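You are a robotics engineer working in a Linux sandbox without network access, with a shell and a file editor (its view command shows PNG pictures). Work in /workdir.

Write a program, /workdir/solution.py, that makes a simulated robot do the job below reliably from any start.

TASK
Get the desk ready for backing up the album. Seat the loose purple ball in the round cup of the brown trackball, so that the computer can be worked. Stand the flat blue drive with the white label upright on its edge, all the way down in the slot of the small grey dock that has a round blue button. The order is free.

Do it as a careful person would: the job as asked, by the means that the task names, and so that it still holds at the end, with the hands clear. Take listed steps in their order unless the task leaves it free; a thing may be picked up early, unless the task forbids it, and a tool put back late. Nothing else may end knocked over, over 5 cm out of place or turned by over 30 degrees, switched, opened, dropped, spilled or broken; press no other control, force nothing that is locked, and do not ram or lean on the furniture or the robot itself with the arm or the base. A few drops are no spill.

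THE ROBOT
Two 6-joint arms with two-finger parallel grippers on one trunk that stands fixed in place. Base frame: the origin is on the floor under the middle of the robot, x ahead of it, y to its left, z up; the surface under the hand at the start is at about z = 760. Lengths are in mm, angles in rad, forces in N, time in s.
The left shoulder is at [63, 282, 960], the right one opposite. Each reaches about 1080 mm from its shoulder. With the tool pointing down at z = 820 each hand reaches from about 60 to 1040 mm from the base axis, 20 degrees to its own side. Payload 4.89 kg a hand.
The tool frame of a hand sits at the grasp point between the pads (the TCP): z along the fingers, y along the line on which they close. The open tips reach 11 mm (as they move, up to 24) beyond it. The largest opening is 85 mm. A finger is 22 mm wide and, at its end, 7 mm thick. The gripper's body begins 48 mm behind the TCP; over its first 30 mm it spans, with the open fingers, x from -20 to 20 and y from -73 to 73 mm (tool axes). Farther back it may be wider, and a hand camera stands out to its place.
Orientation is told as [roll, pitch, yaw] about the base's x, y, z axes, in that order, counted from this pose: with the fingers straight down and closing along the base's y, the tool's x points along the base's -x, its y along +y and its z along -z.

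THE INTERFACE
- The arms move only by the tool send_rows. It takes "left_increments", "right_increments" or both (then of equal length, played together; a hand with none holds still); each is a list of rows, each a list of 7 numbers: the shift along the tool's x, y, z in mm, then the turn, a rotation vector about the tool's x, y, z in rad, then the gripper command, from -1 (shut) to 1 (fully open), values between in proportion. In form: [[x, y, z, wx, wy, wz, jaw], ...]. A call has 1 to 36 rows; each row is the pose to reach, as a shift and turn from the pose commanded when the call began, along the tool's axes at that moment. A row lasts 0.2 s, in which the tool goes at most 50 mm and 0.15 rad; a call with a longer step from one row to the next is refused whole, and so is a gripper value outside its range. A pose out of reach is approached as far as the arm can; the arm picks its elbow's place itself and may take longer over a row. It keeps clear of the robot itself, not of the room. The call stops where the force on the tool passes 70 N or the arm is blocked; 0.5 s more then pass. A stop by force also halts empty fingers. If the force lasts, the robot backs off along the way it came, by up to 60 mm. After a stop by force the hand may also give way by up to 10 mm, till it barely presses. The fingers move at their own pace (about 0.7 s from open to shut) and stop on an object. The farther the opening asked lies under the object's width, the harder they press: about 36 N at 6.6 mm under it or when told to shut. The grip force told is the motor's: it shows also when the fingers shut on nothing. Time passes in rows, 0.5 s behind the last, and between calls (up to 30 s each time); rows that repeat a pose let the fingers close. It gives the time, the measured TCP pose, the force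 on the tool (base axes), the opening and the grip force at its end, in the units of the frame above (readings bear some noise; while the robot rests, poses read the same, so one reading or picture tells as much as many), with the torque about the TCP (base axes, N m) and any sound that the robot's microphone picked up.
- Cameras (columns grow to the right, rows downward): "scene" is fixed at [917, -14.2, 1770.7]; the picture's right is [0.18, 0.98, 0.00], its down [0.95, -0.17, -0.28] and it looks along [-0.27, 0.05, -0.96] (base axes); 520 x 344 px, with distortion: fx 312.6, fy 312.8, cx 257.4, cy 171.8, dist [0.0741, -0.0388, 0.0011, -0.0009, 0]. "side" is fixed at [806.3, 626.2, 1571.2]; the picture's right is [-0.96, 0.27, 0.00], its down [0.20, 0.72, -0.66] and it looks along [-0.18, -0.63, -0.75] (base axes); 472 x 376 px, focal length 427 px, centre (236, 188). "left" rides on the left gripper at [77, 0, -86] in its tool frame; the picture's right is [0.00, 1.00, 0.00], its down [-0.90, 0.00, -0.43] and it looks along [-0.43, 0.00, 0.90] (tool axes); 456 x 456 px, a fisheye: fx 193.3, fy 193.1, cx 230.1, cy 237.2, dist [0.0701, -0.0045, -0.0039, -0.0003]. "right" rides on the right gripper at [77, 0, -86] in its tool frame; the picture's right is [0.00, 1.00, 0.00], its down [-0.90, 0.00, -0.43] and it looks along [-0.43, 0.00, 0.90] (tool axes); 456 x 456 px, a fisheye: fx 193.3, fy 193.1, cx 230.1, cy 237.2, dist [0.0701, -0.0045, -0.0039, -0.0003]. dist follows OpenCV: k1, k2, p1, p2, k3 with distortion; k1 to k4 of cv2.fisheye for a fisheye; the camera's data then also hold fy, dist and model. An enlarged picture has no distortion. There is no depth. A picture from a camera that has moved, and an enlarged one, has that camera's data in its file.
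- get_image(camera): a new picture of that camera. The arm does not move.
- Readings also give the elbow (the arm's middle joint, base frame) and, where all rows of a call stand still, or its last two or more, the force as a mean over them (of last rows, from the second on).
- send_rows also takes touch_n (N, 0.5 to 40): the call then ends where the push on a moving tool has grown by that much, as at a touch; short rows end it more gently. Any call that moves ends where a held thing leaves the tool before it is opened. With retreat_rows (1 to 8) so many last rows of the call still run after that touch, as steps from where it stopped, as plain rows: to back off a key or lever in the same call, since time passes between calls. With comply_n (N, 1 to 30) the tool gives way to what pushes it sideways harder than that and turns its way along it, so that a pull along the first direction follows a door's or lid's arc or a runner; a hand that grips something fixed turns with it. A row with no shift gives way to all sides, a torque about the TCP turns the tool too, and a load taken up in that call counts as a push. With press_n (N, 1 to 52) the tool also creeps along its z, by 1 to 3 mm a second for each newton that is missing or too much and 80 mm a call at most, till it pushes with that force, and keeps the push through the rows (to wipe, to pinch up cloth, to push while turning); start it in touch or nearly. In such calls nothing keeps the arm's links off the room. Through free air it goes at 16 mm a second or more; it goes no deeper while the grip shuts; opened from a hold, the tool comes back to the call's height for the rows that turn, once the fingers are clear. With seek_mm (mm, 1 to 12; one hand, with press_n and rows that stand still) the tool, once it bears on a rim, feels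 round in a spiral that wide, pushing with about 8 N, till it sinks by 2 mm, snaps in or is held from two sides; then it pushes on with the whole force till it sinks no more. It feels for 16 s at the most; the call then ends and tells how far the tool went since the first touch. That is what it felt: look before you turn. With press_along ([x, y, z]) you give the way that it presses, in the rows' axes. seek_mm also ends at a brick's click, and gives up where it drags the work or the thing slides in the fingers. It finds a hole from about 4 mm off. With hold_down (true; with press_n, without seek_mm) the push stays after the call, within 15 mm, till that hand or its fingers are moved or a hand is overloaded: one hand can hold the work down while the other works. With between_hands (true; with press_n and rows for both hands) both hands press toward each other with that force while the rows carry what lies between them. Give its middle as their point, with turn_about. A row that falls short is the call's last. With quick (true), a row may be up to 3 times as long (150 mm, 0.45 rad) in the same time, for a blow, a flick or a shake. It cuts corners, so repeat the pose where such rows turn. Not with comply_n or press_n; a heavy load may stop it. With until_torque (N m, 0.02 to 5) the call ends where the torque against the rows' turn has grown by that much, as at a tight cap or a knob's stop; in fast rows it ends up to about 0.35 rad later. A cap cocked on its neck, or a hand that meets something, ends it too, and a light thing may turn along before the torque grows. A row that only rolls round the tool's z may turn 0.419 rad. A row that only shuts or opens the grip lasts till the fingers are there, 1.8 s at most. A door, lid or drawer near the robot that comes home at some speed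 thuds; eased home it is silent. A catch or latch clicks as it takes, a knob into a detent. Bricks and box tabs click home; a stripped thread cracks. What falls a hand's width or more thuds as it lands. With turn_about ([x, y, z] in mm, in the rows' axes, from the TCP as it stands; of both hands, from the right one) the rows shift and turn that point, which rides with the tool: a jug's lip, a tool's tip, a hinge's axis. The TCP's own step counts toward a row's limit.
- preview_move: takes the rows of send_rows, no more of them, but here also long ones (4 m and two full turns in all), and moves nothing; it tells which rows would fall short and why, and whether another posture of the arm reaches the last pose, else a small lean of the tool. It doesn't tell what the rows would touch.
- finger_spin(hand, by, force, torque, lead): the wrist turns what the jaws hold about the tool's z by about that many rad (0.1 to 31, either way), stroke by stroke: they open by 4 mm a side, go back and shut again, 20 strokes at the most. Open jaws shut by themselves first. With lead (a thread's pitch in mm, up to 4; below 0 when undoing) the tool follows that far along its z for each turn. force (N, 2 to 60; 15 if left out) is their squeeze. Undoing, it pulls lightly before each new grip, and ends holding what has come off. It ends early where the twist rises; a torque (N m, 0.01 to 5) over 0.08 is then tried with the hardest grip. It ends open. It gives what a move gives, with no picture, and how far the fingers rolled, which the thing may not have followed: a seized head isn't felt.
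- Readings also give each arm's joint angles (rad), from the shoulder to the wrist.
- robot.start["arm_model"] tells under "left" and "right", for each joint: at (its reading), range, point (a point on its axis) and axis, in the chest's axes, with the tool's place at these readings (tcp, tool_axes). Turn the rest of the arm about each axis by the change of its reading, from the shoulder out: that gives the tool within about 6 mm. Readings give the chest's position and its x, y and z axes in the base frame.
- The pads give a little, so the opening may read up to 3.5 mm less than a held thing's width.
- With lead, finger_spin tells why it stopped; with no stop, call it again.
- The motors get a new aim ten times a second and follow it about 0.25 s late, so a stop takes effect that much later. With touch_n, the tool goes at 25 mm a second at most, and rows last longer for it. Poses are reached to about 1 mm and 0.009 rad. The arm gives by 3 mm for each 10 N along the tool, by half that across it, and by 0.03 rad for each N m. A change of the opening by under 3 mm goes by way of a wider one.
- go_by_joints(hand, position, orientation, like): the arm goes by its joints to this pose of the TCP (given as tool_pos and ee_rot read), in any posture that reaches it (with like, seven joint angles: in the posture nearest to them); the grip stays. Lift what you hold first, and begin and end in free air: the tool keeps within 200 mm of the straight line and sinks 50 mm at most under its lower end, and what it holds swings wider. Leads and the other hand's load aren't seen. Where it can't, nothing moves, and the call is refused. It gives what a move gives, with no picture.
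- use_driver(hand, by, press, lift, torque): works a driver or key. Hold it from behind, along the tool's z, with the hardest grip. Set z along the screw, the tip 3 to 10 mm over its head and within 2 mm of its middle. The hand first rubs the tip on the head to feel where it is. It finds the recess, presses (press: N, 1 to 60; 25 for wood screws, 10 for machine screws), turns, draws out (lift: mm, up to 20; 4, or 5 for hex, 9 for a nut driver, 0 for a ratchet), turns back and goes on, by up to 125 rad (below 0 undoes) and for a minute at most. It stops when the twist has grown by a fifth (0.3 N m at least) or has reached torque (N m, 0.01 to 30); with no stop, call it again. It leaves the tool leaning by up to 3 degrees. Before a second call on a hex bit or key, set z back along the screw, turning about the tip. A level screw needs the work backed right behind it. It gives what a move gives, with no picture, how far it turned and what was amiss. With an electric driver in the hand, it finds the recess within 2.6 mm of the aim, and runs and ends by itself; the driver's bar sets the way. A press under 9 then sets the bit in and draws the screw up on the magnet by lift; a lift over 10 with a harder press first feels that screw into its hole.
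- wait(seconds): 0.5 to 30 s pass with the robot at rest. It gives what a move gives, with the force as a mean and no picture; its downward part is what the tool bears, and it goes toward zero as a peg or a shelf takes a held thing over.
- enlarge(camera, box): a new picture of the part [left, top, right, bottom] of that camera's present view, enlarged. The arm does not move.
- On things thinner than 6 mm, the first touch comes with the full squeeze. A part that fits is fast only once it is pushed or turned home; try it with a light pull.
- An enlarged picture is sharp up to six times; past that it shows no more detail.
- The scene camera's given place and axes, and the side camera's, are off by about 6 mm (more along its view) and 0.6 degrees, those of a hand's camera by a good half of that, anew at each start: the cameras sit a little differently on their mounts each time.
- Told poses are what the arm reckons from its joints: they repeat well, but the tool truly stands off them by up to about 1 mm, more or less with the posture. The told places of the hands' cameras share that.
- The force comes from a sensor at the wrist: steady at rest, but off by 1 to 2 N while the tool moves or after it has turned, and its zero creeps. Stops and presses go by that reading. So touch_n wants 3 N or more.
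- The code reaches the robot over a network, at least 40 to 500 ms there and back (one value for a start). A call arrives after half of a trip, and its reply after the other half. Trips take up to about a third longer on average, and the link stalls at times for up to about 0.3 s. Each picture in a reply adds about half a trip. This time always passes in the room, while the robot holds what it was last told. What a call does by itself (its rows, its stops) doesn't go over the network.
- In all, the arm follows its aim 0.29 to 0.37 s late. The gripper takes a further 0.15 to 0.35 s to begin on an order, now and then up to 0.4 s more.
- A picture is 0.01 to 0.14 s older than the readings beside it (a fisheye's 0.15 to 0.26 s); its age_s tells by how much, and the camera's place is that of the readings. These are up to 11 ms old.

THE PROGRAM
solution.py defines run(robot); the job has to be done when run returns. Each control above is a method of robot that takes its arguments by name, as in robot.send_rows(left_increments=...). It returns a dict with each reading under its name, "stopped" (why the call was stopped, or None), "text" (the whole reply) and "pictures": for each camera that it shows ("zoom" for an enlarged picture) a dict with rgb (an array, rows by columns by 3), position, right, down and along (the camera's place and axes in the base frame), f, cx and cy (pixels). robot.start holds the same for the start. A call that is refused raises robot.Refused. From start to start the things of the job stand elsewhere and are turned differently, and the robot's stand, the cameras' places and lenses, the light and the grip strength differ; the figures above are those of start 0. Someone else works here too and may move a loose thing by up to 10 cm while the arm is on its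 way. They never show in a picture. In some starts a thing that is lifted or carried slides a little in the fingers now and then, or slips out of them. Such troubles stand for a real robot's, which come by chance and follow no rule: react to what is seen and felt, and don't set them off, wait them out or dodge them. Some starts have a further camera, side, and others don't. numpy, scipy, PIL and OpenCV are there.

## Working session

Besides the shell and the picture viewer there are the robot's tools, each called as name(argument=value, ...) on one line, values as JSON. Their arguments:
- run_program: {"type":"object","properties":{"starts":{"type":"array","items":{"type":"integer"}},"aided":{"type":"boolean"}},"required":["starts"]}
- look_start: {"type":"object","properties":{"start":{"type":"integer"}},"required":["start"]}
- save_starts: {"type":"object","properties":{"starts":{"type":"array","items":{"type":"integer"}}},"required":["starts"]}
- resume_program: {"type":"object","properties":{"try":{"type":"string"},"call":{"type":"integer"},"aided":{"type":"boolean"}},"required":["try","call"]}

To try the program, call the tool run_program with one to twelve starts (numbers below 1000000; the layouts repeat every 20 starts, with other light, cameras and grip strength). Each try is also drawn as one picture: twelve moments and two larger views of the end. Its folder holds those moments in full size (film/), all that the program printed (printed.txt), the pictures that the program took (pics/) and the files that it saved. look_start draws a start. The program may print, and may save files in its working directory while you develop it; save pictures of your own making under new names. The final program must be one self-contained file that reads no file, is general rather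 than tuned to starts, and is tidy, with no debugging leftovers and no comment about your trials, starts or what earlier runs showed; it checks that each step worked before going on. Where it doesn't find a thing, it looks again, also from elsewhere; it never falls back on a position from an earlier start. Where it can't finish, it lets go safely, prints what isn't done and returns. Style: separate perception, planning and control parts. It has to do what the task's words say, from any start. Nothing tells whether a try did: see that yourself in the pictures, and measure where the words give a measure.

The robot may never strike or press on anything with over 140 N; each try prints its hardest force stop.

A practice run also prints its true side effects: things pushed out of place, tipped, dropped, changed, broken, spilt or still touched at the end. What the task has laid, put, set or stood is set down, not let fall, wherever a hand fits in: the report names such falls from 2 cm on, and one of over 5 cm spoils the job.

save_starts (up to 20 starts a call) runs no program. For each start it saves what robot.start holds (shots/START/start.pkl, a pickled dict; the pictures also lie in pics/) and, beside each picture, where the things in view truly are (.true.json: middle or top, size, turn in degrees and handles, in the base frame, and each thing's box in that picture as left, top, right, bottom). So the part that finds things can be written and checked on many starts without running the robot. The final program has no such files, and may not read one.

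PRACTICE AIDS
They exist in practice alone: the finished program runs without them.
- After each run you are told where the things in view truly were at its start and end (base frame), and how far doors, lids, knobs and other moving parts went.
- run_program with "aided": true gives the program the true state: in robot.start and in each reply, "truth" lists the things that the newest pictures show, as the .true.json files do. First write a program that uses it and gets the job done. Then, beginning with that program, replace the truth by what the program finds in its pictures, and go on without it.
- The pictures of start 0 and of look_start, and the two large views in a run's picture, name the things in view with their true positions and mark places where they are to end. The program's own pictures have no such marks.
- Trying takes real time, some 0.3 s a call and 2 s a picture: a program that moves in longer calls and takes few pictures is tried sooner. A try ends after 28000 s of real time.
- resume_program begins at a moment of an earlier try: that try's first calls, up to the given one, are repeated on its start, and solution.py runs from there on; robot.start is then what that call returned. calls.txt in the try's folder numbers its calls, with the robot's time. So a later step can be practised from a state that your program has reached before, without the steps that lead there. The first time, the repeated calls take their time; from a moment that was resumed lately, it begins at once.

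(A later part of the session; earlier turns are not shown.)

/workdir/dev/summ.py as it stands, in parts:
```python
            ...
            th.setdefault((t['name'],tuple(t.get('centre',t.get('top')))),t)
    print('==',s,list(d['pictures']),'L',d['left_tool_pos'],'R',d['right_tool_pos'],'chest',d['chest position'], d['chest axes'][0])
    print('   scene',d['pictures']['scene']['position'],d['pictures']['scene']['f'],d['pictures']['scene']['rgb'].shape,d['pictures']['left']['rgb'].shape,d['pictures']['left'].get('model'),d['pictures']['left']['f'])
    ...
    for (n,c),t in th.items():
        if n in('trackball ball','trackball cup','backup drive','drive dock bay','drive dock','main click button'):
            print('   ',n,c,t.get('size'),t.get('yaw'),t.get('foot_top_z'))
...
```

View /workdir/dev/m0.png

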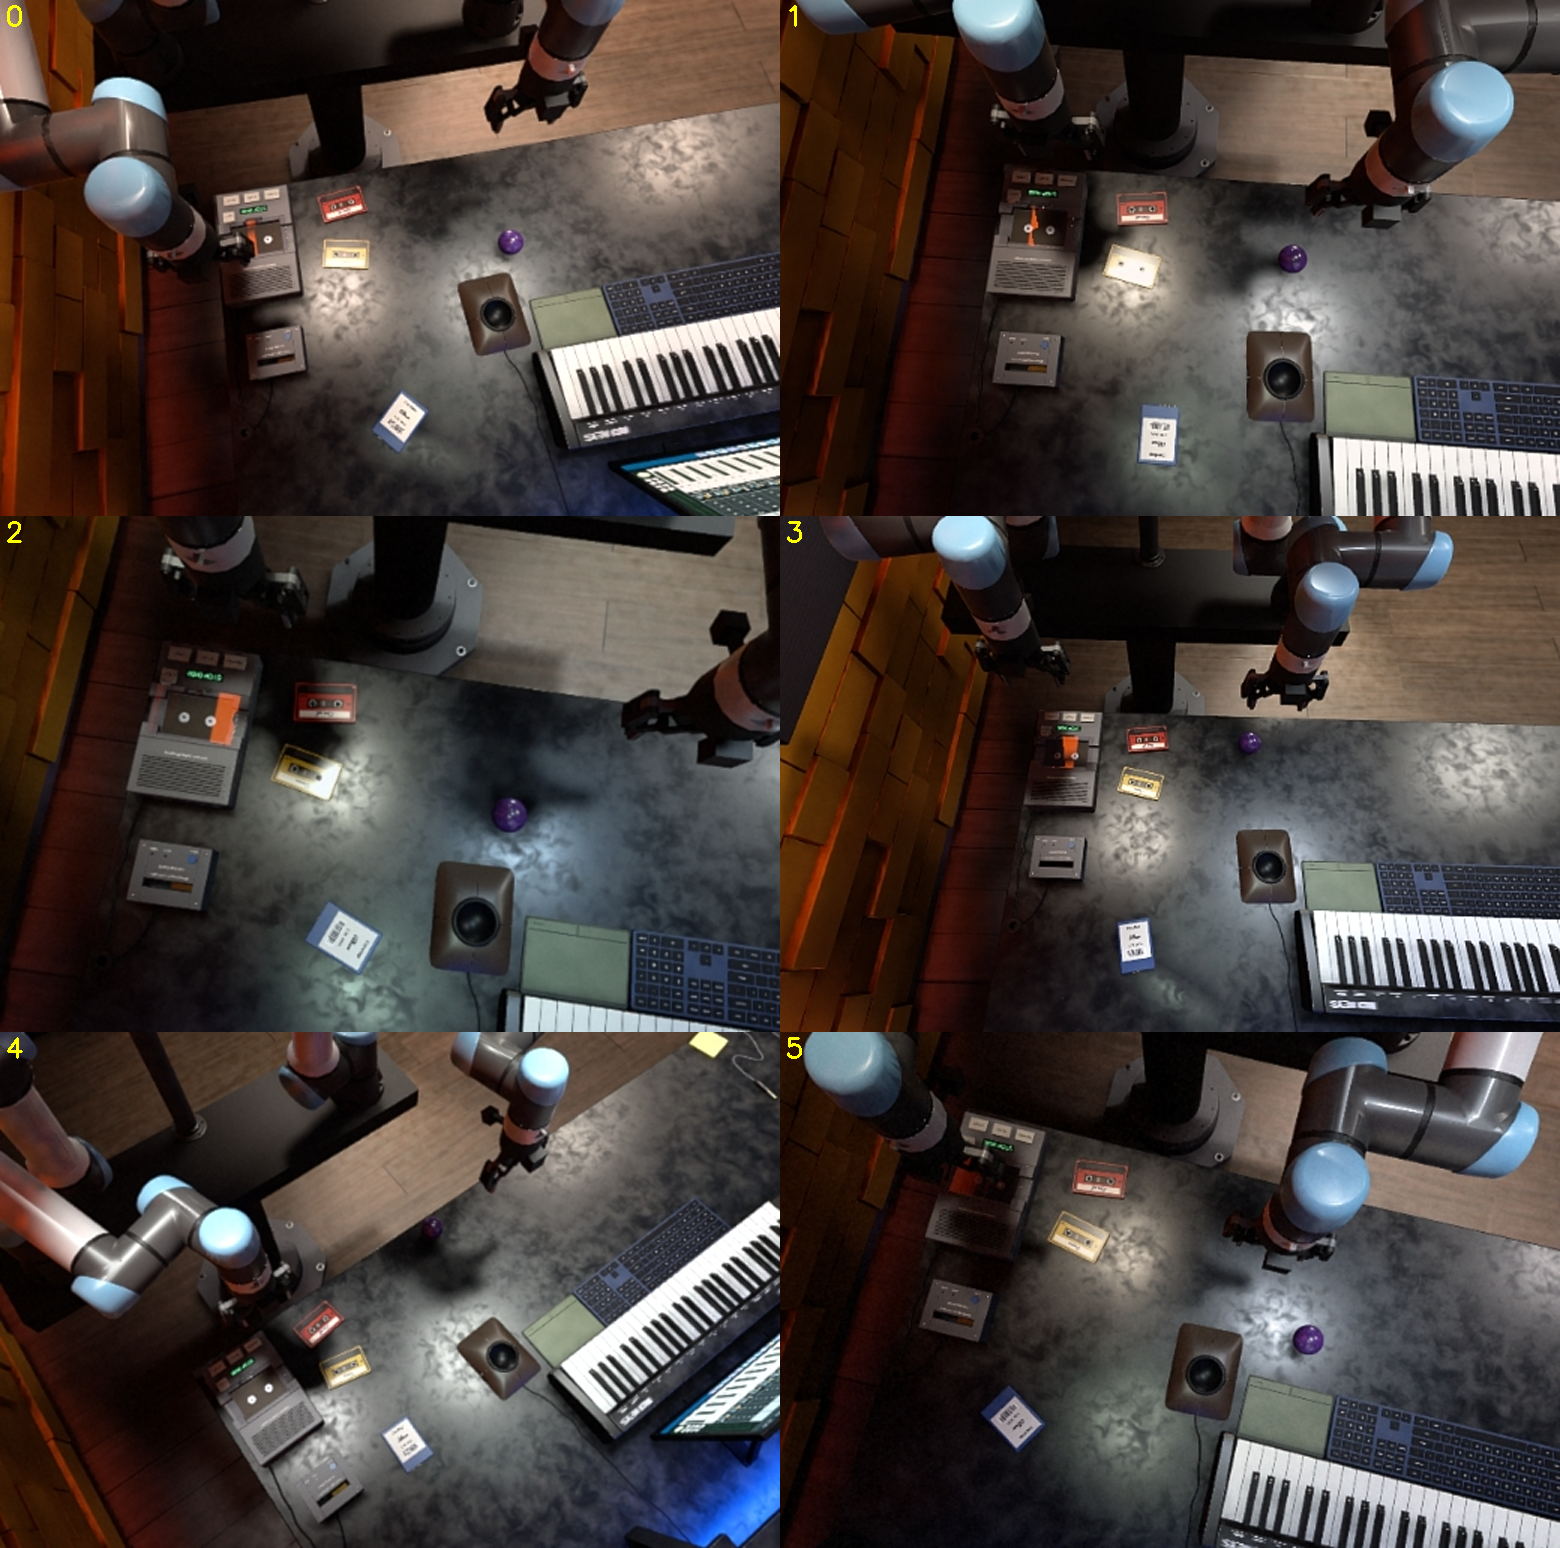

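View /workdir/dev/m1.png

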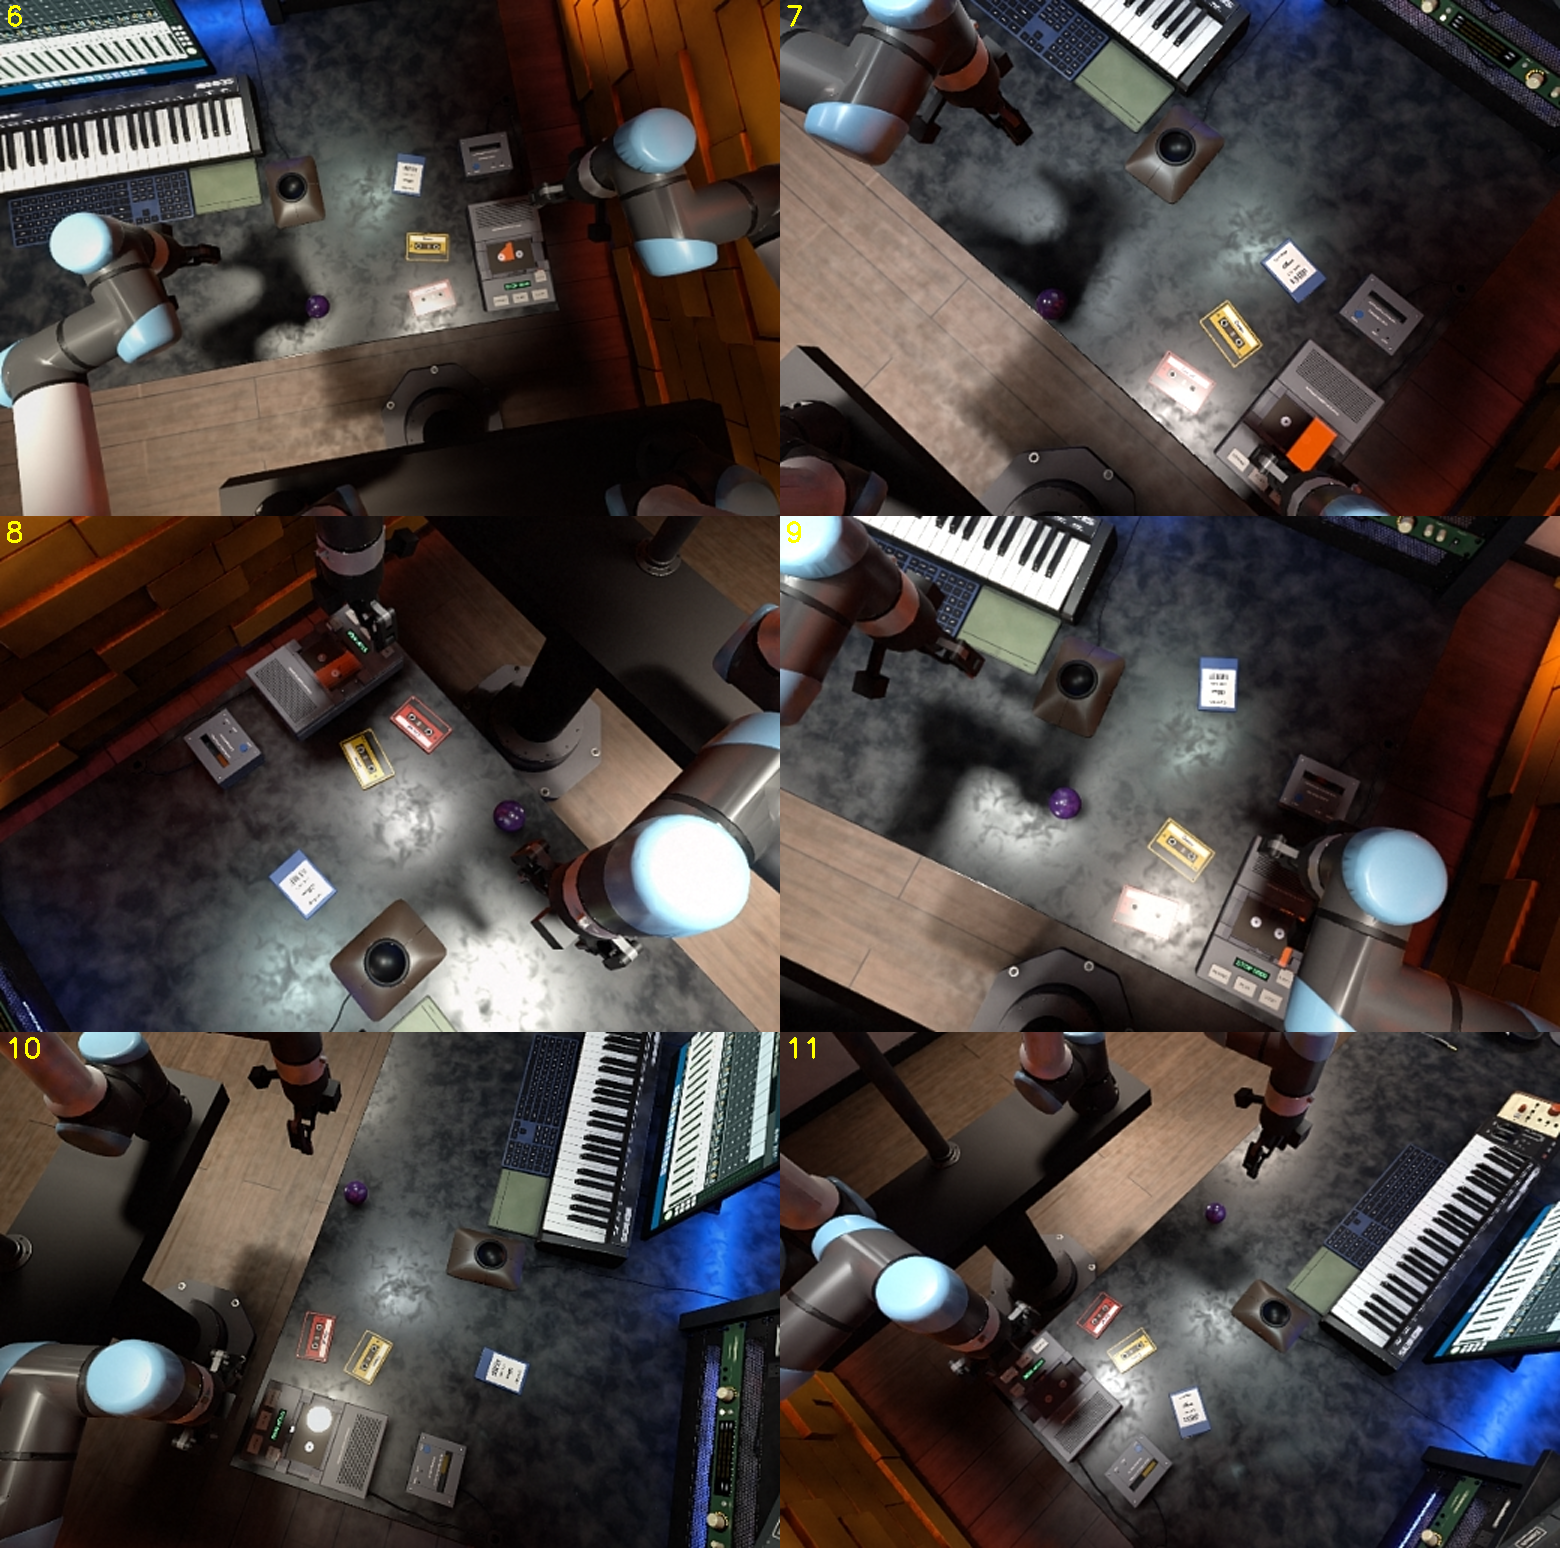

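View /workdir/dev/m2.png

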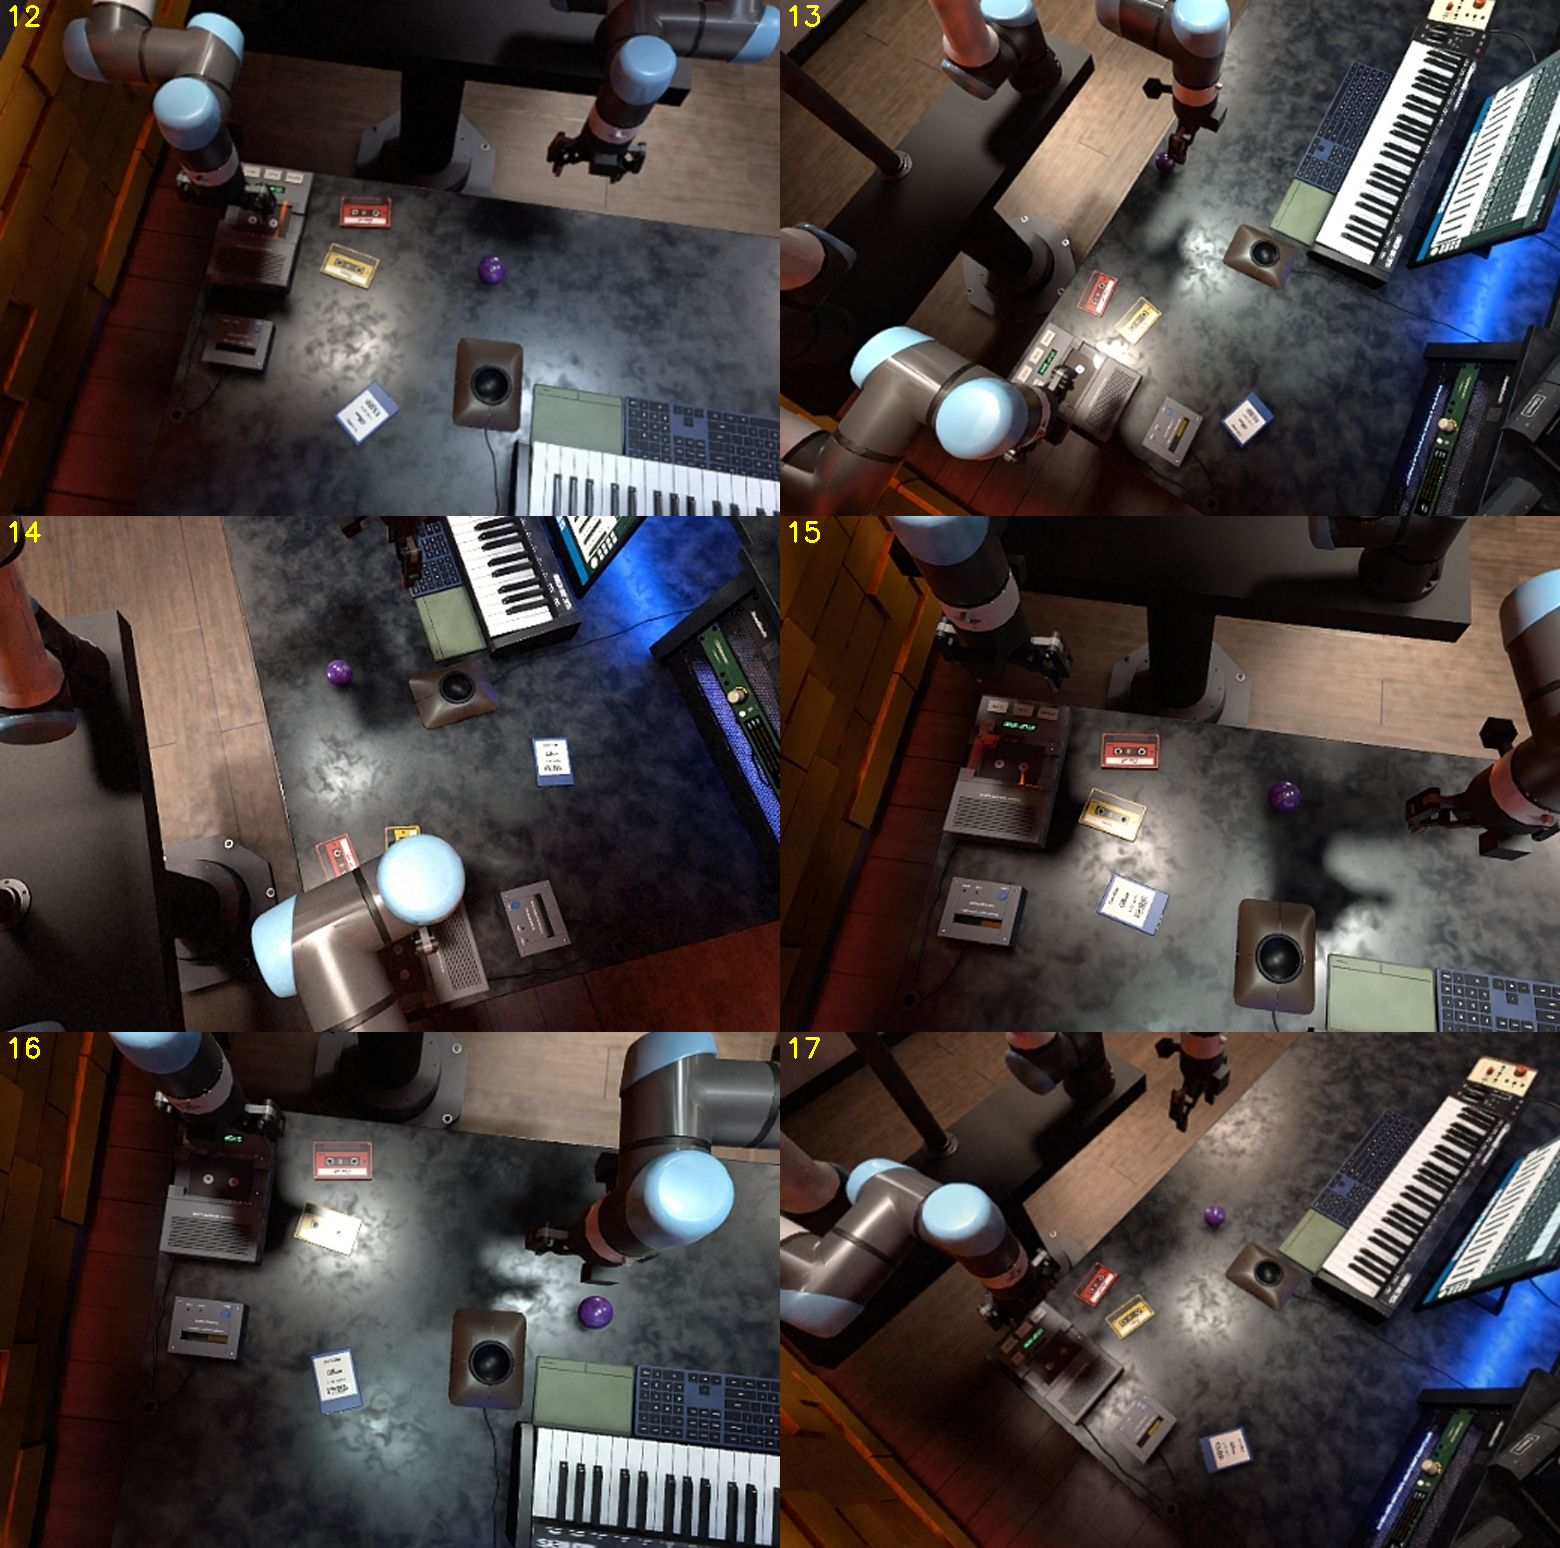

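```bash
cd /workdir; cat > dev/lib0.py <<'E'
import numpy as np, cv2, pickle, time
from scipy.spatial.transform import Rotation as Rot
R0=np.diag([-1.,1.,-1.])
def rpy(r,p,y): return Rot.from_euler('xyz',[r,p,y]).as_matrix()@R0
class Arm:
    def __init__(s,robot,side):
        s.robot,s.side=robot,side; s.take(robot.start); s.jaw=min(1,s.gap/42.5-1); s.cp,s.cR=s.p.copy(),s.R.copy()
    def take(s,r):
        s.last=r; g=lambda k:r[s.side+'_'+k]
        s.p=np.array(g('tool_pos')); s.R=rpy(*g('ee_rot')); s.gap=g('finger_gap'); s.f=np.array(g('wrist_force')); s.q=np.array(g('joint angles'))
    def move(s,p=None,R=None,jaw=None,step=40,turn=0.13,hold=0,**kw):
        p=s.cp if p is None else np.array(p,float); R=s.cR if R is None else R
        if jaw is not None: s.jaw=jaw
        while True:
            d=s.cR.T@(p-s.cp); w=Rot.from_matrix(s.cR.T@R).as_rotvec()
            n=int(max(1,np.ceil(np.linalg.norm(d)/step),np.ceil(np.linalg.norm(w)/turn)))
            m=min(n,36-hold)
            rows=[[*map(float,d*k/n),*map(float,w*k/n),float(s.jaw)] for k in range(1,m+1)]
            rows+=[rows[-1]]*hold
            r=s.robot.send_rows(**{s.side+'_increments':rows},**kw); s.take(r)
            if r['stopped']:
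                s.cp,s.cR=s.p.copy(),s.R.copy(); print('STOP',r['stopped']); return r
            s.cp=s.cp+s.cR@d*m/n; s.cR=s.cR@Rot.from_rotvec(w*m/n).as_matrix()
            if m==n: return r
    def rep(s,tag=''):
        print(tag,s.side,'t',s.last['time'],'p',s.p,'err',np.round(s.p-s.cp,1),np.round(Rot.from_matrix(s.R@s.cR.T).as_rotvec(),4),'f',s.f,'gap',s.gap,'q',s.q)
def truth(robot,name,r=None):
    for t in (r or robot.start)['truth']:
        if t['name']==name: return t
def save(name,o): pickle.dump(o,open(name+'.pkl','wb'))
def project(pic,P):
    d=np.atleast_2d(P)-pic['position']; x,y,z=d@pic['right'],d@pic['down'],d@pic['along']
    if pic.get('model')=='fisheye':
        r=np.hypot(x,y)+1e-9; t=np.arctan2(r,z); k=pic['dist']; td=t*(1+k[0]*t**2+k[1]*t**4+k[2]*t**6+k[3]*t**8)
        a,b=x/r*td,y/r*td
    else:
        a,b=x/z,y/z
        if 'dist' in pic:
            k=pic['dist']; r2=a*a+b*b; c=1+k[0]*r2+k[1]*r2**2+k[4]*r2**3
            a,b=a*c+2*k[2]*a*b+k[3]*(r2+2*a*a),b*c+k[2]*(r2+2*b*b)+2*k[3]*a*b
    return np.stack([pic['cx']+pic['f']*a,pic['cy']+pic.get('fy',pic['f'])*b],-1)
E
cat > dev/e1.py <<'E'
def run(robot):
    print(type(robot.start['truth']), str(robot.start['truth'])[:600])
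    print([a for a in dir(robot) if not a.startswith('_')])
    L,R=Arm(robot,'left'),Arm(robot,'right')
    out={}
    def shoot(a,name,P,half):
        r=robot.get_image(camera=a.side); pic=r['pictures'][a.side]; out[name]=pic
        u,v=project(pic,P)[0]
        z=robot.enlarge(camera=a.side,box=[int(u-half),int(v-half),int(u+half),int(v+half)])
        print(z['text']); print({k:(v.shape if k=='rgb' else v) for k,v in z['pictures']['zoom'].items()})
        out[name+'_z']=z['pictures']['zoom']
    bay=np.array(truth(robot,'drive dock bay')['top']); dr=np.array(truth(robot,'backup drive')['centre']); cup=np.array(truth(robot,'trackball cup')['top']); ball=np.array(truth(robot,'trackball ball')['centre'])
    r=R.move(bay+[70,0,130],rpy(0,0,0)); R.rep(); print(r['text'], list(r['pictures']))
    shoot(R,'dock',bay+[-10,0,33],75)
    R.move(bay+[-20,0,130]); R.rep()
    shoot(R,'dock2',bay+[-10,0,33],75)
    R.move(dr+[0,0,150]); R.move(dr+[0,0,70]); R.rep()
    shoot(R,'drive',dr,85)
    R.move(dr+[-100,-200,250]); R.rep()
    L.move(cup+[40,0,150],rpy(0,0,0)); L.rep()
    shoot(L,'cup',cup+[0,0,20],85)
    L.move(cup+[-100,0,100]); L.rep()
    shoot(L,'cup2',cup+[0,0,20],85)
    L.move(ball+[0,0,100]); L.rep()
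    shoot(L,'ball',ball,50)
    save('e1',out)
E
cat dev/lib0.py dev/e1.py > solution.py
```

```text
(no output)
```

run_program(starts=[0], aided=true)

```text
start 0: the program ran to its end; ended at 17 s after 20 calls; force stops 0; side effects: none; picture: runs/002_start0/film.png
truly, at the start (base frame, mm): trackball ball middle [653.0, 322.0, 787.0], turned -81.0 degrees; trackball cup top [803.0, 255.0, 768.0], turned -90.0 degrees; backup drive middle [975.0, 14.0, 765.0], turned 42.0 degrees; drive dock bay top [816.0, -210.0, 773.0], turned -90.0 degrees; cassette lid middle [552.0, -222.0, 815.0], turned to 0.3 degrees (shut 0.0, open 100.0); cassette player middle [562.0, -222.0, 787.0], turned -90.0 degrees; tape eject key middle [501.0, -274.0, 815.0], turned to -0.0 degrees (shut 0.0, open 12.0); drive dock middle [800.0, -210.0, 783.0], turned -90.0 degrees; player lead middle [803.0, -297.0, 766.0]; tape stop key middle [458.0, -266.0, 810.0], slid to -0.0 (shut 0.0, open 3.0); tape play key middle [458.0, -222.0, 810.0], slid to -0.0 (shut 0.0, open 3.0); tape rewind key middle [458.0, -178.0, 810.0], slid to -0.0 (shut 0.0, open 3.0); cassette middle [610.0, -40.0, 766.0], turned -102.0 degrees; dock lead middle [895.0, -247.0, 767.0]; cassette middle [490.0, -30.0, 766.0], turned -83.0 degrees; main click button middle [757.0, 283.0, 776.0], slid to -0.0 (shut 0.0, open 1.0)
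truly, at the end (base frame, mm): trackball ball middle [653.0, 322.0, 787.0], turned -81.0 degrees; trackball cup top [803.0, 255.0, 768.0], turned -90.0 degrees; backup drive middle [975.0, 14.0, 765.0], turned 42.0 degrees; drive dock bay top [816.0, -210.0, 773.0], turned -90.0 degrees; main click button middle [757.0, 283.0, 776.0], slid to -0.0 (shut 0.0, open 1.0); menu click button middle [760.0, 221.0, 776.0], slid to -0.0 (shut 0.0, open 1.0); trackball middle [798.0, 252.0, 776.0], turned -88.0 degrees; copy button middle [774.0, -182.0, 808.0], slid to -0.0 (shut 0.0, open 2.0); drive dock middle [800.0, -210.0, 783.0], turned -90.0 degrees; trackpad click plate middle [836.0, 415.0, 768.0], slid to -0.0 (shut 0.0, open 1.0); player lead middle [803.0, -297.0, 766.0]; trackpad middle [838.0, 415.0, 765.0], turned -90.0 degrees; dock lead middle [895.0, -247.0, 767.0]; keypad enter key middle [788.0, 512.0, 767.0], slid to -0.0 (shut 0.0, open 1.0); keypad tab key middle [806.0, 513.0, 767.0], slid to -0.0 (shut 0.0, open 1.0); keypad full-stop key middle [788.0, 531.0, 767.0], slid to -0.0 (shut 0.0, open 1.0)
truly, parts that move: cassette lid turns from 0 (shut) to 100 (open) degrees: 0.3 at the start, 0.3 to 0.3 on the way, 0.3 at the end; tape eject key turns from 0 (shut) to 12 (open) degrees: -0 at the start, -0 to -0 on the way, -0 at the end; tape stop key slides from 0 (shut) to 3 (open) mm: -0 at the start, -0 to -0 on the way, -0 at the end; tape play key slides from 0 (shut) to 3 (open) mm: -0 at the start, -0 to -0 on the way, -0 at the end; tape rewind key slides from 0 (shut) to 3 (open) mm: -0 at the start, -0 to -0 on the way, -0 at the end; main click button slides from 0 (shut) to 1 (open) mm: -0 at the start, -0 to -0 on the way, -0 at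 the end; menu click button slides from 0 (shut) to 1 (open) mm: -0 at the start, -0 to -0 on the way, -0 at the end; right rack power switch turns from -12 (shut) to 12 (open) degrees: 12 at the start, 12 to 12 on the way, 12 at the end
6, 456, 3)}
 right t 3.8 p [ 796.  -209.9  903.3] err [0.  0.1 0.3] [-0.    -0.002 -0.002] f [1.  0.  0.8] gap 85.1 q [0.103 0.731 0.    1.18  1.913 1.571 0.103]
2.79 times; it has an f, cx and cy of its own
{'position': array([ 719.1, -209.7,  989.1]), 'right': array([9.0e-04, 1.0e+00, 1.6e-03]), 'down': array([ 0.9022, -0.0015,  0.4313]), 'along': array([ 0.4313,  0.001 , -0.9022]), 'f': 539.2, 'cx': 231.6, 'cy': 231.7, 'age_s': 0.176, 'rgb': (456, 456, 3)}
 right t 7.1 p [899.  -79.  829.2] err [-76.  -93.   -5.8] [-0.    -0.002  0.   ] f [ 0.6 -0.6 -0.1] gap 85.1 q [0.237 1.255 0.    0.37  1.627 1.571 0.239]
1.66 times; it has an f, cx and cy of its own
{'position': array([821.9, -79.1, 915. ]), 'right': array([3.e-04, 1.e+00, 8.e-04]), 'down': array([ 9.011e-01, -6.000e-04,  4.336e-01]), 'along': array([ 4.336e-01,  6.000e-04, -9.011e-01]), 'f': 320.5, 'cx': 5.9, 'cy': 49.3, 'age_s': 0.195, 'rgb': (456, 456, 3)}
 right t 9.6 p [ 798.5 -280.3 1008.5] err [-76.5 -94.3  -6.5] [ 0.002 -0.006  0.   ] f [ 0.8 -0.6  0. ] gap 85.1 q [0.007 0.628 0.    1.079 1.714 1.569 0.009]
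 left t 12.9 p [842.9 255.  919.1] err [-0.1  0.   1.1] [0.    0.002 0.   ] f [-0.1 -0.2 -0.4] gap 85.1 q [0.038 0.81  0.    0.997 1.806 1.571 0.038]
2.16 times; it has an f, cx and cy of its own
{'position': array([ 766.7,  254.3, 1005.8]), 'right': array([-1.e-04,  1.e+00,  6.e-04]), 'down': array([ 9.031e-01, -2.000e-04,  4.295e-01]), 'along': array([ 4.295e-01,  7.000e-04, -9.031e-01]), 'f': 417.2, 'cx': 228.2, 'cy': 379.5, 'age_s': 0.193, 'rgb': (456, 456, 3)}
 left t 15.5 p [703.4 254.7 868.6] err [ 0.4 -0.3  0.6] [0.    0.002 0.   ] f [ 0.1 -0.6 -0.4] gap 85.1 q [0.049 0.548 0.    1.595 2.14  1.571 0.047]
2.06 times; it has an f, cx and cy of its own
{'position': array([627.1, 254.2, 955.6]), 'right': array([-1.e-04,  1.e+00,  9.e-04]), 'down': array([ 9.032e-01, -3.000e-04,  4.292e-01]), 'along': array([ 4.292e-01,  9.000e-04, -9.032e-01]), 'f': 397.5, 'cx': 228.2, 'cy': 34.0, 'age_s': 0.195, 'rgb': (456, 456, 3)}
 left t 17.0 p [653.6 321.7 887.6] err [ 0.6 -0.3  0.6] [-0.002 -0.     0.   ] f [ 0.4 -0.4 -0.4] gap 85.1 q [-0.061  0.394  0.     1.78   2.175  1.569 -0.063]
4.35 times; it has an f, cx and cy of its own
{'position': array([577.2, 321.3, 974.4]), 'right': array([-1.e-04,  1.e+00, -4.e-04]), 'down': array([9.027e-01, 3.000e-04, 4.303e-01]), 'along': array([ 4.303e-01, -3.000e-04, -9.027e-01]), 'f': 841.7, 'cx': 228.1, 'cy': 285.2, 'age_s': 0.185, 'rgb': (456, 456, 3)}
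```

```bash
cd /workdir; ls -R runs/002_start0 | head -70; cat runs/002_start0/calls.txt; head -c 5000 runs/002_start0/printed.txt
```

```text
runs/002_start0:
calls.txt
e1.pkl
film
film.png
pics
printed.txt
solution.py

runs/002_start0/film:
00_0s.png
01_0s.png
02_6s.png
03_6s.png
04_6s.png
05_6s.png
06_13s.png
07_13s.png
08_13s.png
09_13s.png
10_17s.png
11_17s.png

runs/002_start0/pics:
000_left.json
000_left.png
000_right.json
000_right.png
000_scene.json
000_scene.png
000_side.json
000_side.png
002_right.json
002_right.png
003_zoom.json
003_zoom.png
005_right.json
005_right.png
006_zoom.json
006_zoom.png
010_right.json
010_right.png
011_zoom.json
011_zoom.png
015_left.json
015_left.png
016_zoom.json
016_zoom.png
018_left.json
018_left.png
019_zoom.json
019_zoom.png
021_left.json
021_left.png
022_zoom.json
022_zoom.png
1 2.1 s send_rows
2 2.2 s get_image
3 2.3 s enlarge
4 3.8 s send_rows
5 3.8 s get_image
6 3.9 s enlarge
7 5.9 s send_rows
8 7.1 s send_rows
9 7.1 s get_image
10 7.2 s enlarge
11 9.6 s send_rows
12 12.9 s send_rows
13 13.0 s get_image
14 13.1 s enlarge
15 15.5 s send_rows
16 15.6 s get_image
17 15.7 s enlarge
18 17.0 s send_rows
19 17.1 s get_image
20 17.2 s enlarge
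<class 'list'> [{'name': 'trackball ball', 'centre': [653.0, 322.0, 787.0], 'size': [55.0, 55.0, 55.0], 'yaw': -81.0, 'tilt': 0, 'foot_top_z': [760.0, 815.0]}, {'name': 'trackball cup', 'top': [803.0, 255.0, 768.0], 'size': [57.0, 57.0], 'yaw': -90.0}, {'name': 'backup drive', 'centre': [975.0, 14.0, 765.0], 'size': [70.0, 100.0, 10.0], 'yaw': 42.0, 'tilt': 0, 'foot_top_z': [760.0, 769.0]}, {'name': 'drive dock bay', 'top': [816.0, -210.0, 773.0], 'size': [74.0, 14.0], 'yaw': -90.0}, {'name': 'cassette lid', 'centre': [552.0, -222.0, 815.0], 'handles': [[511.0, -222.0, 815.0]], 'moves': 'turns', 'axis': [0.0
['Refused', 'start']
 right t 2.1 p [ 885.9 -209.1  903.2] err [-0.1  0.9  0.2] [0.    0.002 0.   ] f [0.3 0.1 0.1] gap 85.1 q [0.093 0.983 0.    0.717 1.698 1.571 0.093]
time: 2.1
left_tool_pos: [529.1, 297.7, 1079.7]
left_ee_rot: [0.0, 0.0, 0.0]
left_wrist_force: [-0.4, -0.4, 0.1]
left_ft_torque: [0.06, -0.07, 0.01]
left_finger_gap: 85.1
left_finger_force: 0.0
left_joint angles: [-0.024, -0.049, 0.0, 1.78, 1.73, 1.571, -0.026]
left_elbow: [39.0, 411.8, 1384.0]
right_tool_pos: [885.9, -209.1, 903.2]
right_ee_rot: [0.0, 0.002, 0.0]
right_wrist_force: [0.3, 0.1, 0.1]
right_ft_torque: [-0.02, 0.03, 0.01]
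right_finger_gap: 85.1
right_finger_force: 0.0
right_joint angles: [0.093, 0.983, 0.0, 0.717, 1.698, 1.571, 0.093]
right_elbow: [412.1, -379.9, 1196.1]
right joints allow a turn about the tool's z of: [2.967, -3.142]
chest position: [-0.1, 0.2, 960.0]
chest axes: [[1.0, 0.0001, 0.0001], [-0.0001, 1.0, -0.0001], [-0.0001, 0.0001, 1.0]] []
2.22 times; it has an f, cx and cy of its own
{'position': array([ 809.2, -209.3,  988.3]), 'right': array([3.e-04, 1.e+00, 7.e-04]), 'down': array([ 9.031e-01, -6.000e-04,  4.294e-01]), 'along': array([ 4.294e-01,  5.000e-04, -9.031e-01]), 'f': 428.8, 'cx': 234.7, 'cy': 491.8, 'age_s': 0.18, 'rgb': (456, 456, 3)}
 right t 3.8 p [ 796.  -209.9  903.3] err [0.  0.1 0.3] [-0.    -0.002 -0.002] f [1.  0.  0.8] gap 85.1 q [0.103 0.731 0.    1.18  1.913 1.571 0.103]
2.79 times; it has an f, cx and cy of its own
{'position': array([ 719.1, -209.7,  989.1]), 'right': array([9.0e-04, 1.0e+00, 1.6e-03]), 'down': array([ 0.9022, -0.0015,  0.4313]), 'along': array([ 0.4313,  0.001 , -0.9022]), 'f': 539.2, 'cx': 231.6, 'cy': 231.7, 'age_s': 0.176, 'rgb': (456, 456, 3)}
 right t 7.1 p [899.  -79.  829.2] err [-76.  -93.   -5.8] [-0.    -0.002  0.   ] f [ 0.6 -0.6 -0.1] gap 85.1 q [0.237 1.255 0.    0.37  1.627 1.571 0.239]
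1.66 times; it has an f, cx and cy of its own
{'position': array([821.9, -79.1, 915. ]), 'right': array([3.e-04, 1.e+00, 8.e-04]), 'down': array([ 9.011e-01, -6.000e-04,  4.336e-01]), 'along': array([ 4.336e-01,  6.000e-04, -9.011e-01]), 'f': 320.5, 'cx': 5.9, 'cy': 49.3, 'age_s': 0.195, 'rgb': (456, 456, 3)}
 right t 9.6 p [ 798.5 -280.3 1008.5] err [-76.5 -94.3  -6.5] [ 0.002 -0.006  0.   ] f [ 0.8 -0.6  0. ] gap 85.1 q [0.007 0.628 0.    1.079 1.714 1.569 0.009]
 left t 12.9 p [842.9 255.  919.1] err [-0.1  0.   1.1] [0.    0.002 0.   ] f [-0.1 -0.2 -0.4] gap 85.1 q [0.038 0.81  0.    0.997 1.806 1.571 0.038]
2.16 times; it has an f, cx and cy of its own
{'position': array([ 766.7,  254.3, 1005.8]), 'right': array([-1.e-04,  1.e+00,  6.e-04]), 'down': array([ 9.031e-01, -2.000e-04,  4.295e-01]), 'along': array([ 4.295e-01,  7.000e-04, -9.031e-01]), 'f': 417.2, 'cx': 228.2, 'cy': 379.5, 'age_s': 0.193, 'rgb': (456, 456, 3)}
 left t 15.5 p [703.4 254.7 868.6] err [ 0.4 -0.3  0.6] [0.    0.002 0.   ] f [ 0.1 -0.6 -0.4] gap 85.1 q [0.049 0.548 0.    1.595 2.14  1.571 0.047]
2.06 times; it has an f, cx and cy of its own
{'position': array([627.1, 254.2, 955.6]), 'right': array([-1.e-04,  1.e+00,  9.e-04]), 'down': array([ 9.032e-01, -3.000e-04,  4.292e-01]), 'along': array([ 4.292e-01,  9.000e-04, -9.032e-01]), 'f': 397.5, 'cx': 228.2, 'cy': 34.0, 'age_s': 0.195, 'rgb': (456, 456, 3)}
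 left t 17.0 p [653.6 321.7 887.6] err [ 0.6 -0.3  0.6] [-0.002 -0.     0.   ] f [ 0.4 -0.4 -0.4] gap 85.1 q [-0.061  0.394  0.     1.78   2.175  1.569 -0.063]
4.35 times; it has an f, cx and cy of its own
{'position': array([577.2, 321.3, 974.4]), 'right': array([-1.e-04,  1.e+00, -4.e-04]), 'down': array([9.027e-01, 3.000e-04, 4.303e-01]), 'along': array([ 4.303e-01, -3.000e-04, -9.027e-01]), 'f': 841.7, 'cx': 228.1, 'cy': 285.2, 'age_s': 0.185, 'rgb': (456, 456, 3)}
```

View /workdir/runs/002_start0/film.png

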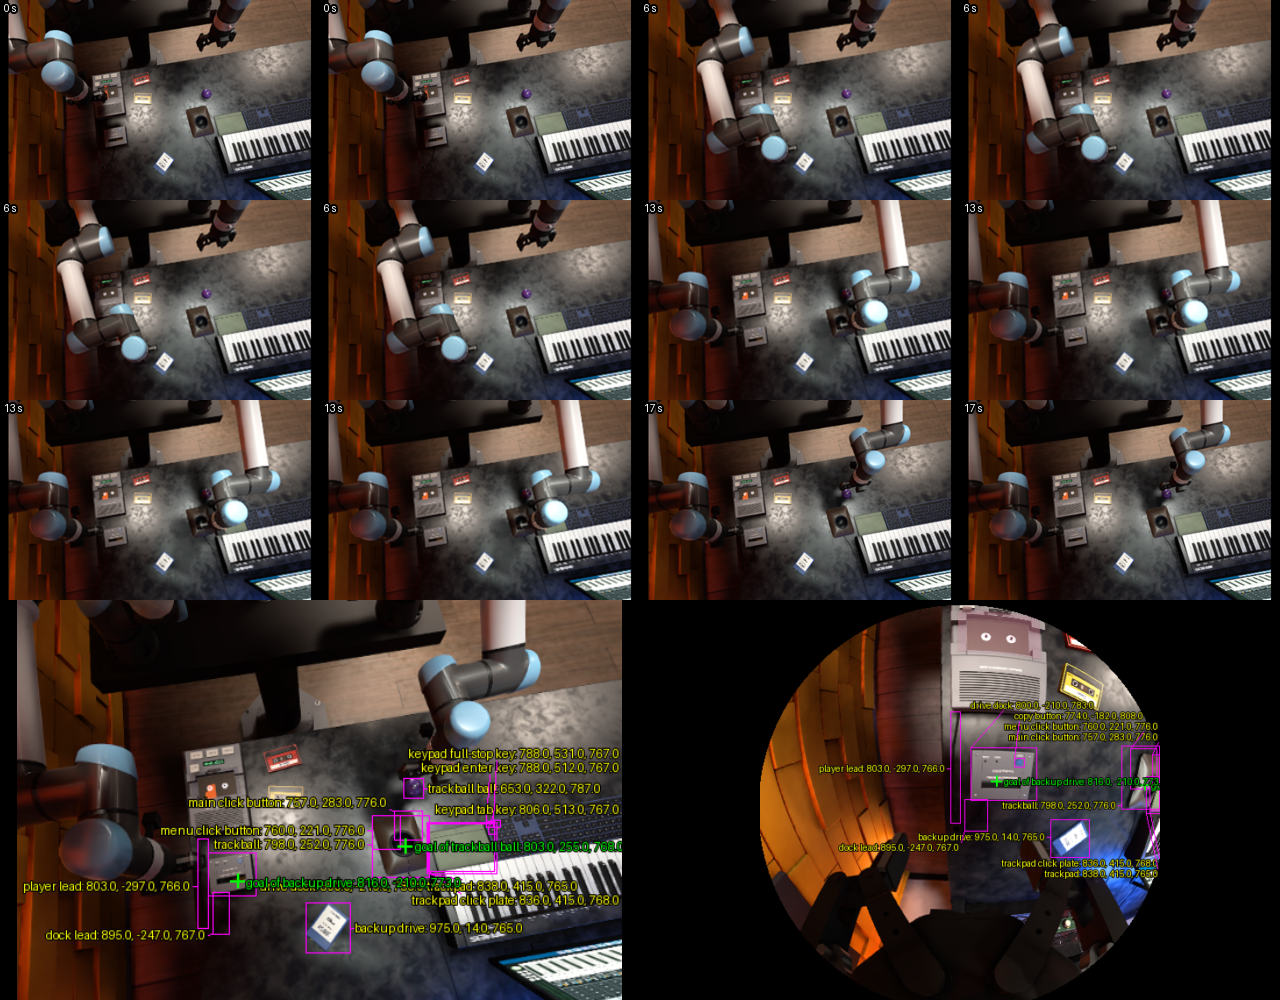

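```bash
cd /workdir; cat > dev/tile.py <<'E'
import sys,cv2,numpy as np
out=sys.argv[1]; n=int(sys.argv[2]); S=int(sys.argv[3]); ims=[]
for f in sys.argv[4:]:
    im=cv2.imread(f); h,w=im.shape[:2]; k=S/max(h,w); im=cv2.resize(im,None,fx=k,fy=k,interpolation=cv2.INTER_CUBIC if k>1 else cv2.INTER_AREA)
    c=np.zeros((S,S,3),np.uint8); c[:min(S,im.shape[0]),:min(S,im.shape[1])]=im[:S,:S]; cv2.putText(c,'/'.join(f.split('/')[1:2]+f.split('/')[-1:]),(4,16),0,0.5,(0,255,255),1); ims.append(c)
while len(ims)%n: ims.append(np.zeros_like(ims[0]))
cv2.imwrite(out,np.vstack([np.hstack(ims[i:i+n]) for i in range(0,len(ims),n)]))
E
P=runs/002_start0/pics; python3 dev/tile.py dev/t.png 4 456 $P/002_right.png $P/003_zoom.png $P/005_right.png $P/006_zoom.png $P/010_right.png $P/011_zoom.png $P/015_left.png $P/016_zoom.png $P/018_left.png $P/019_zoom.png $P/021_left.png $P/022_zoom.png
```

```text
(no output)
```

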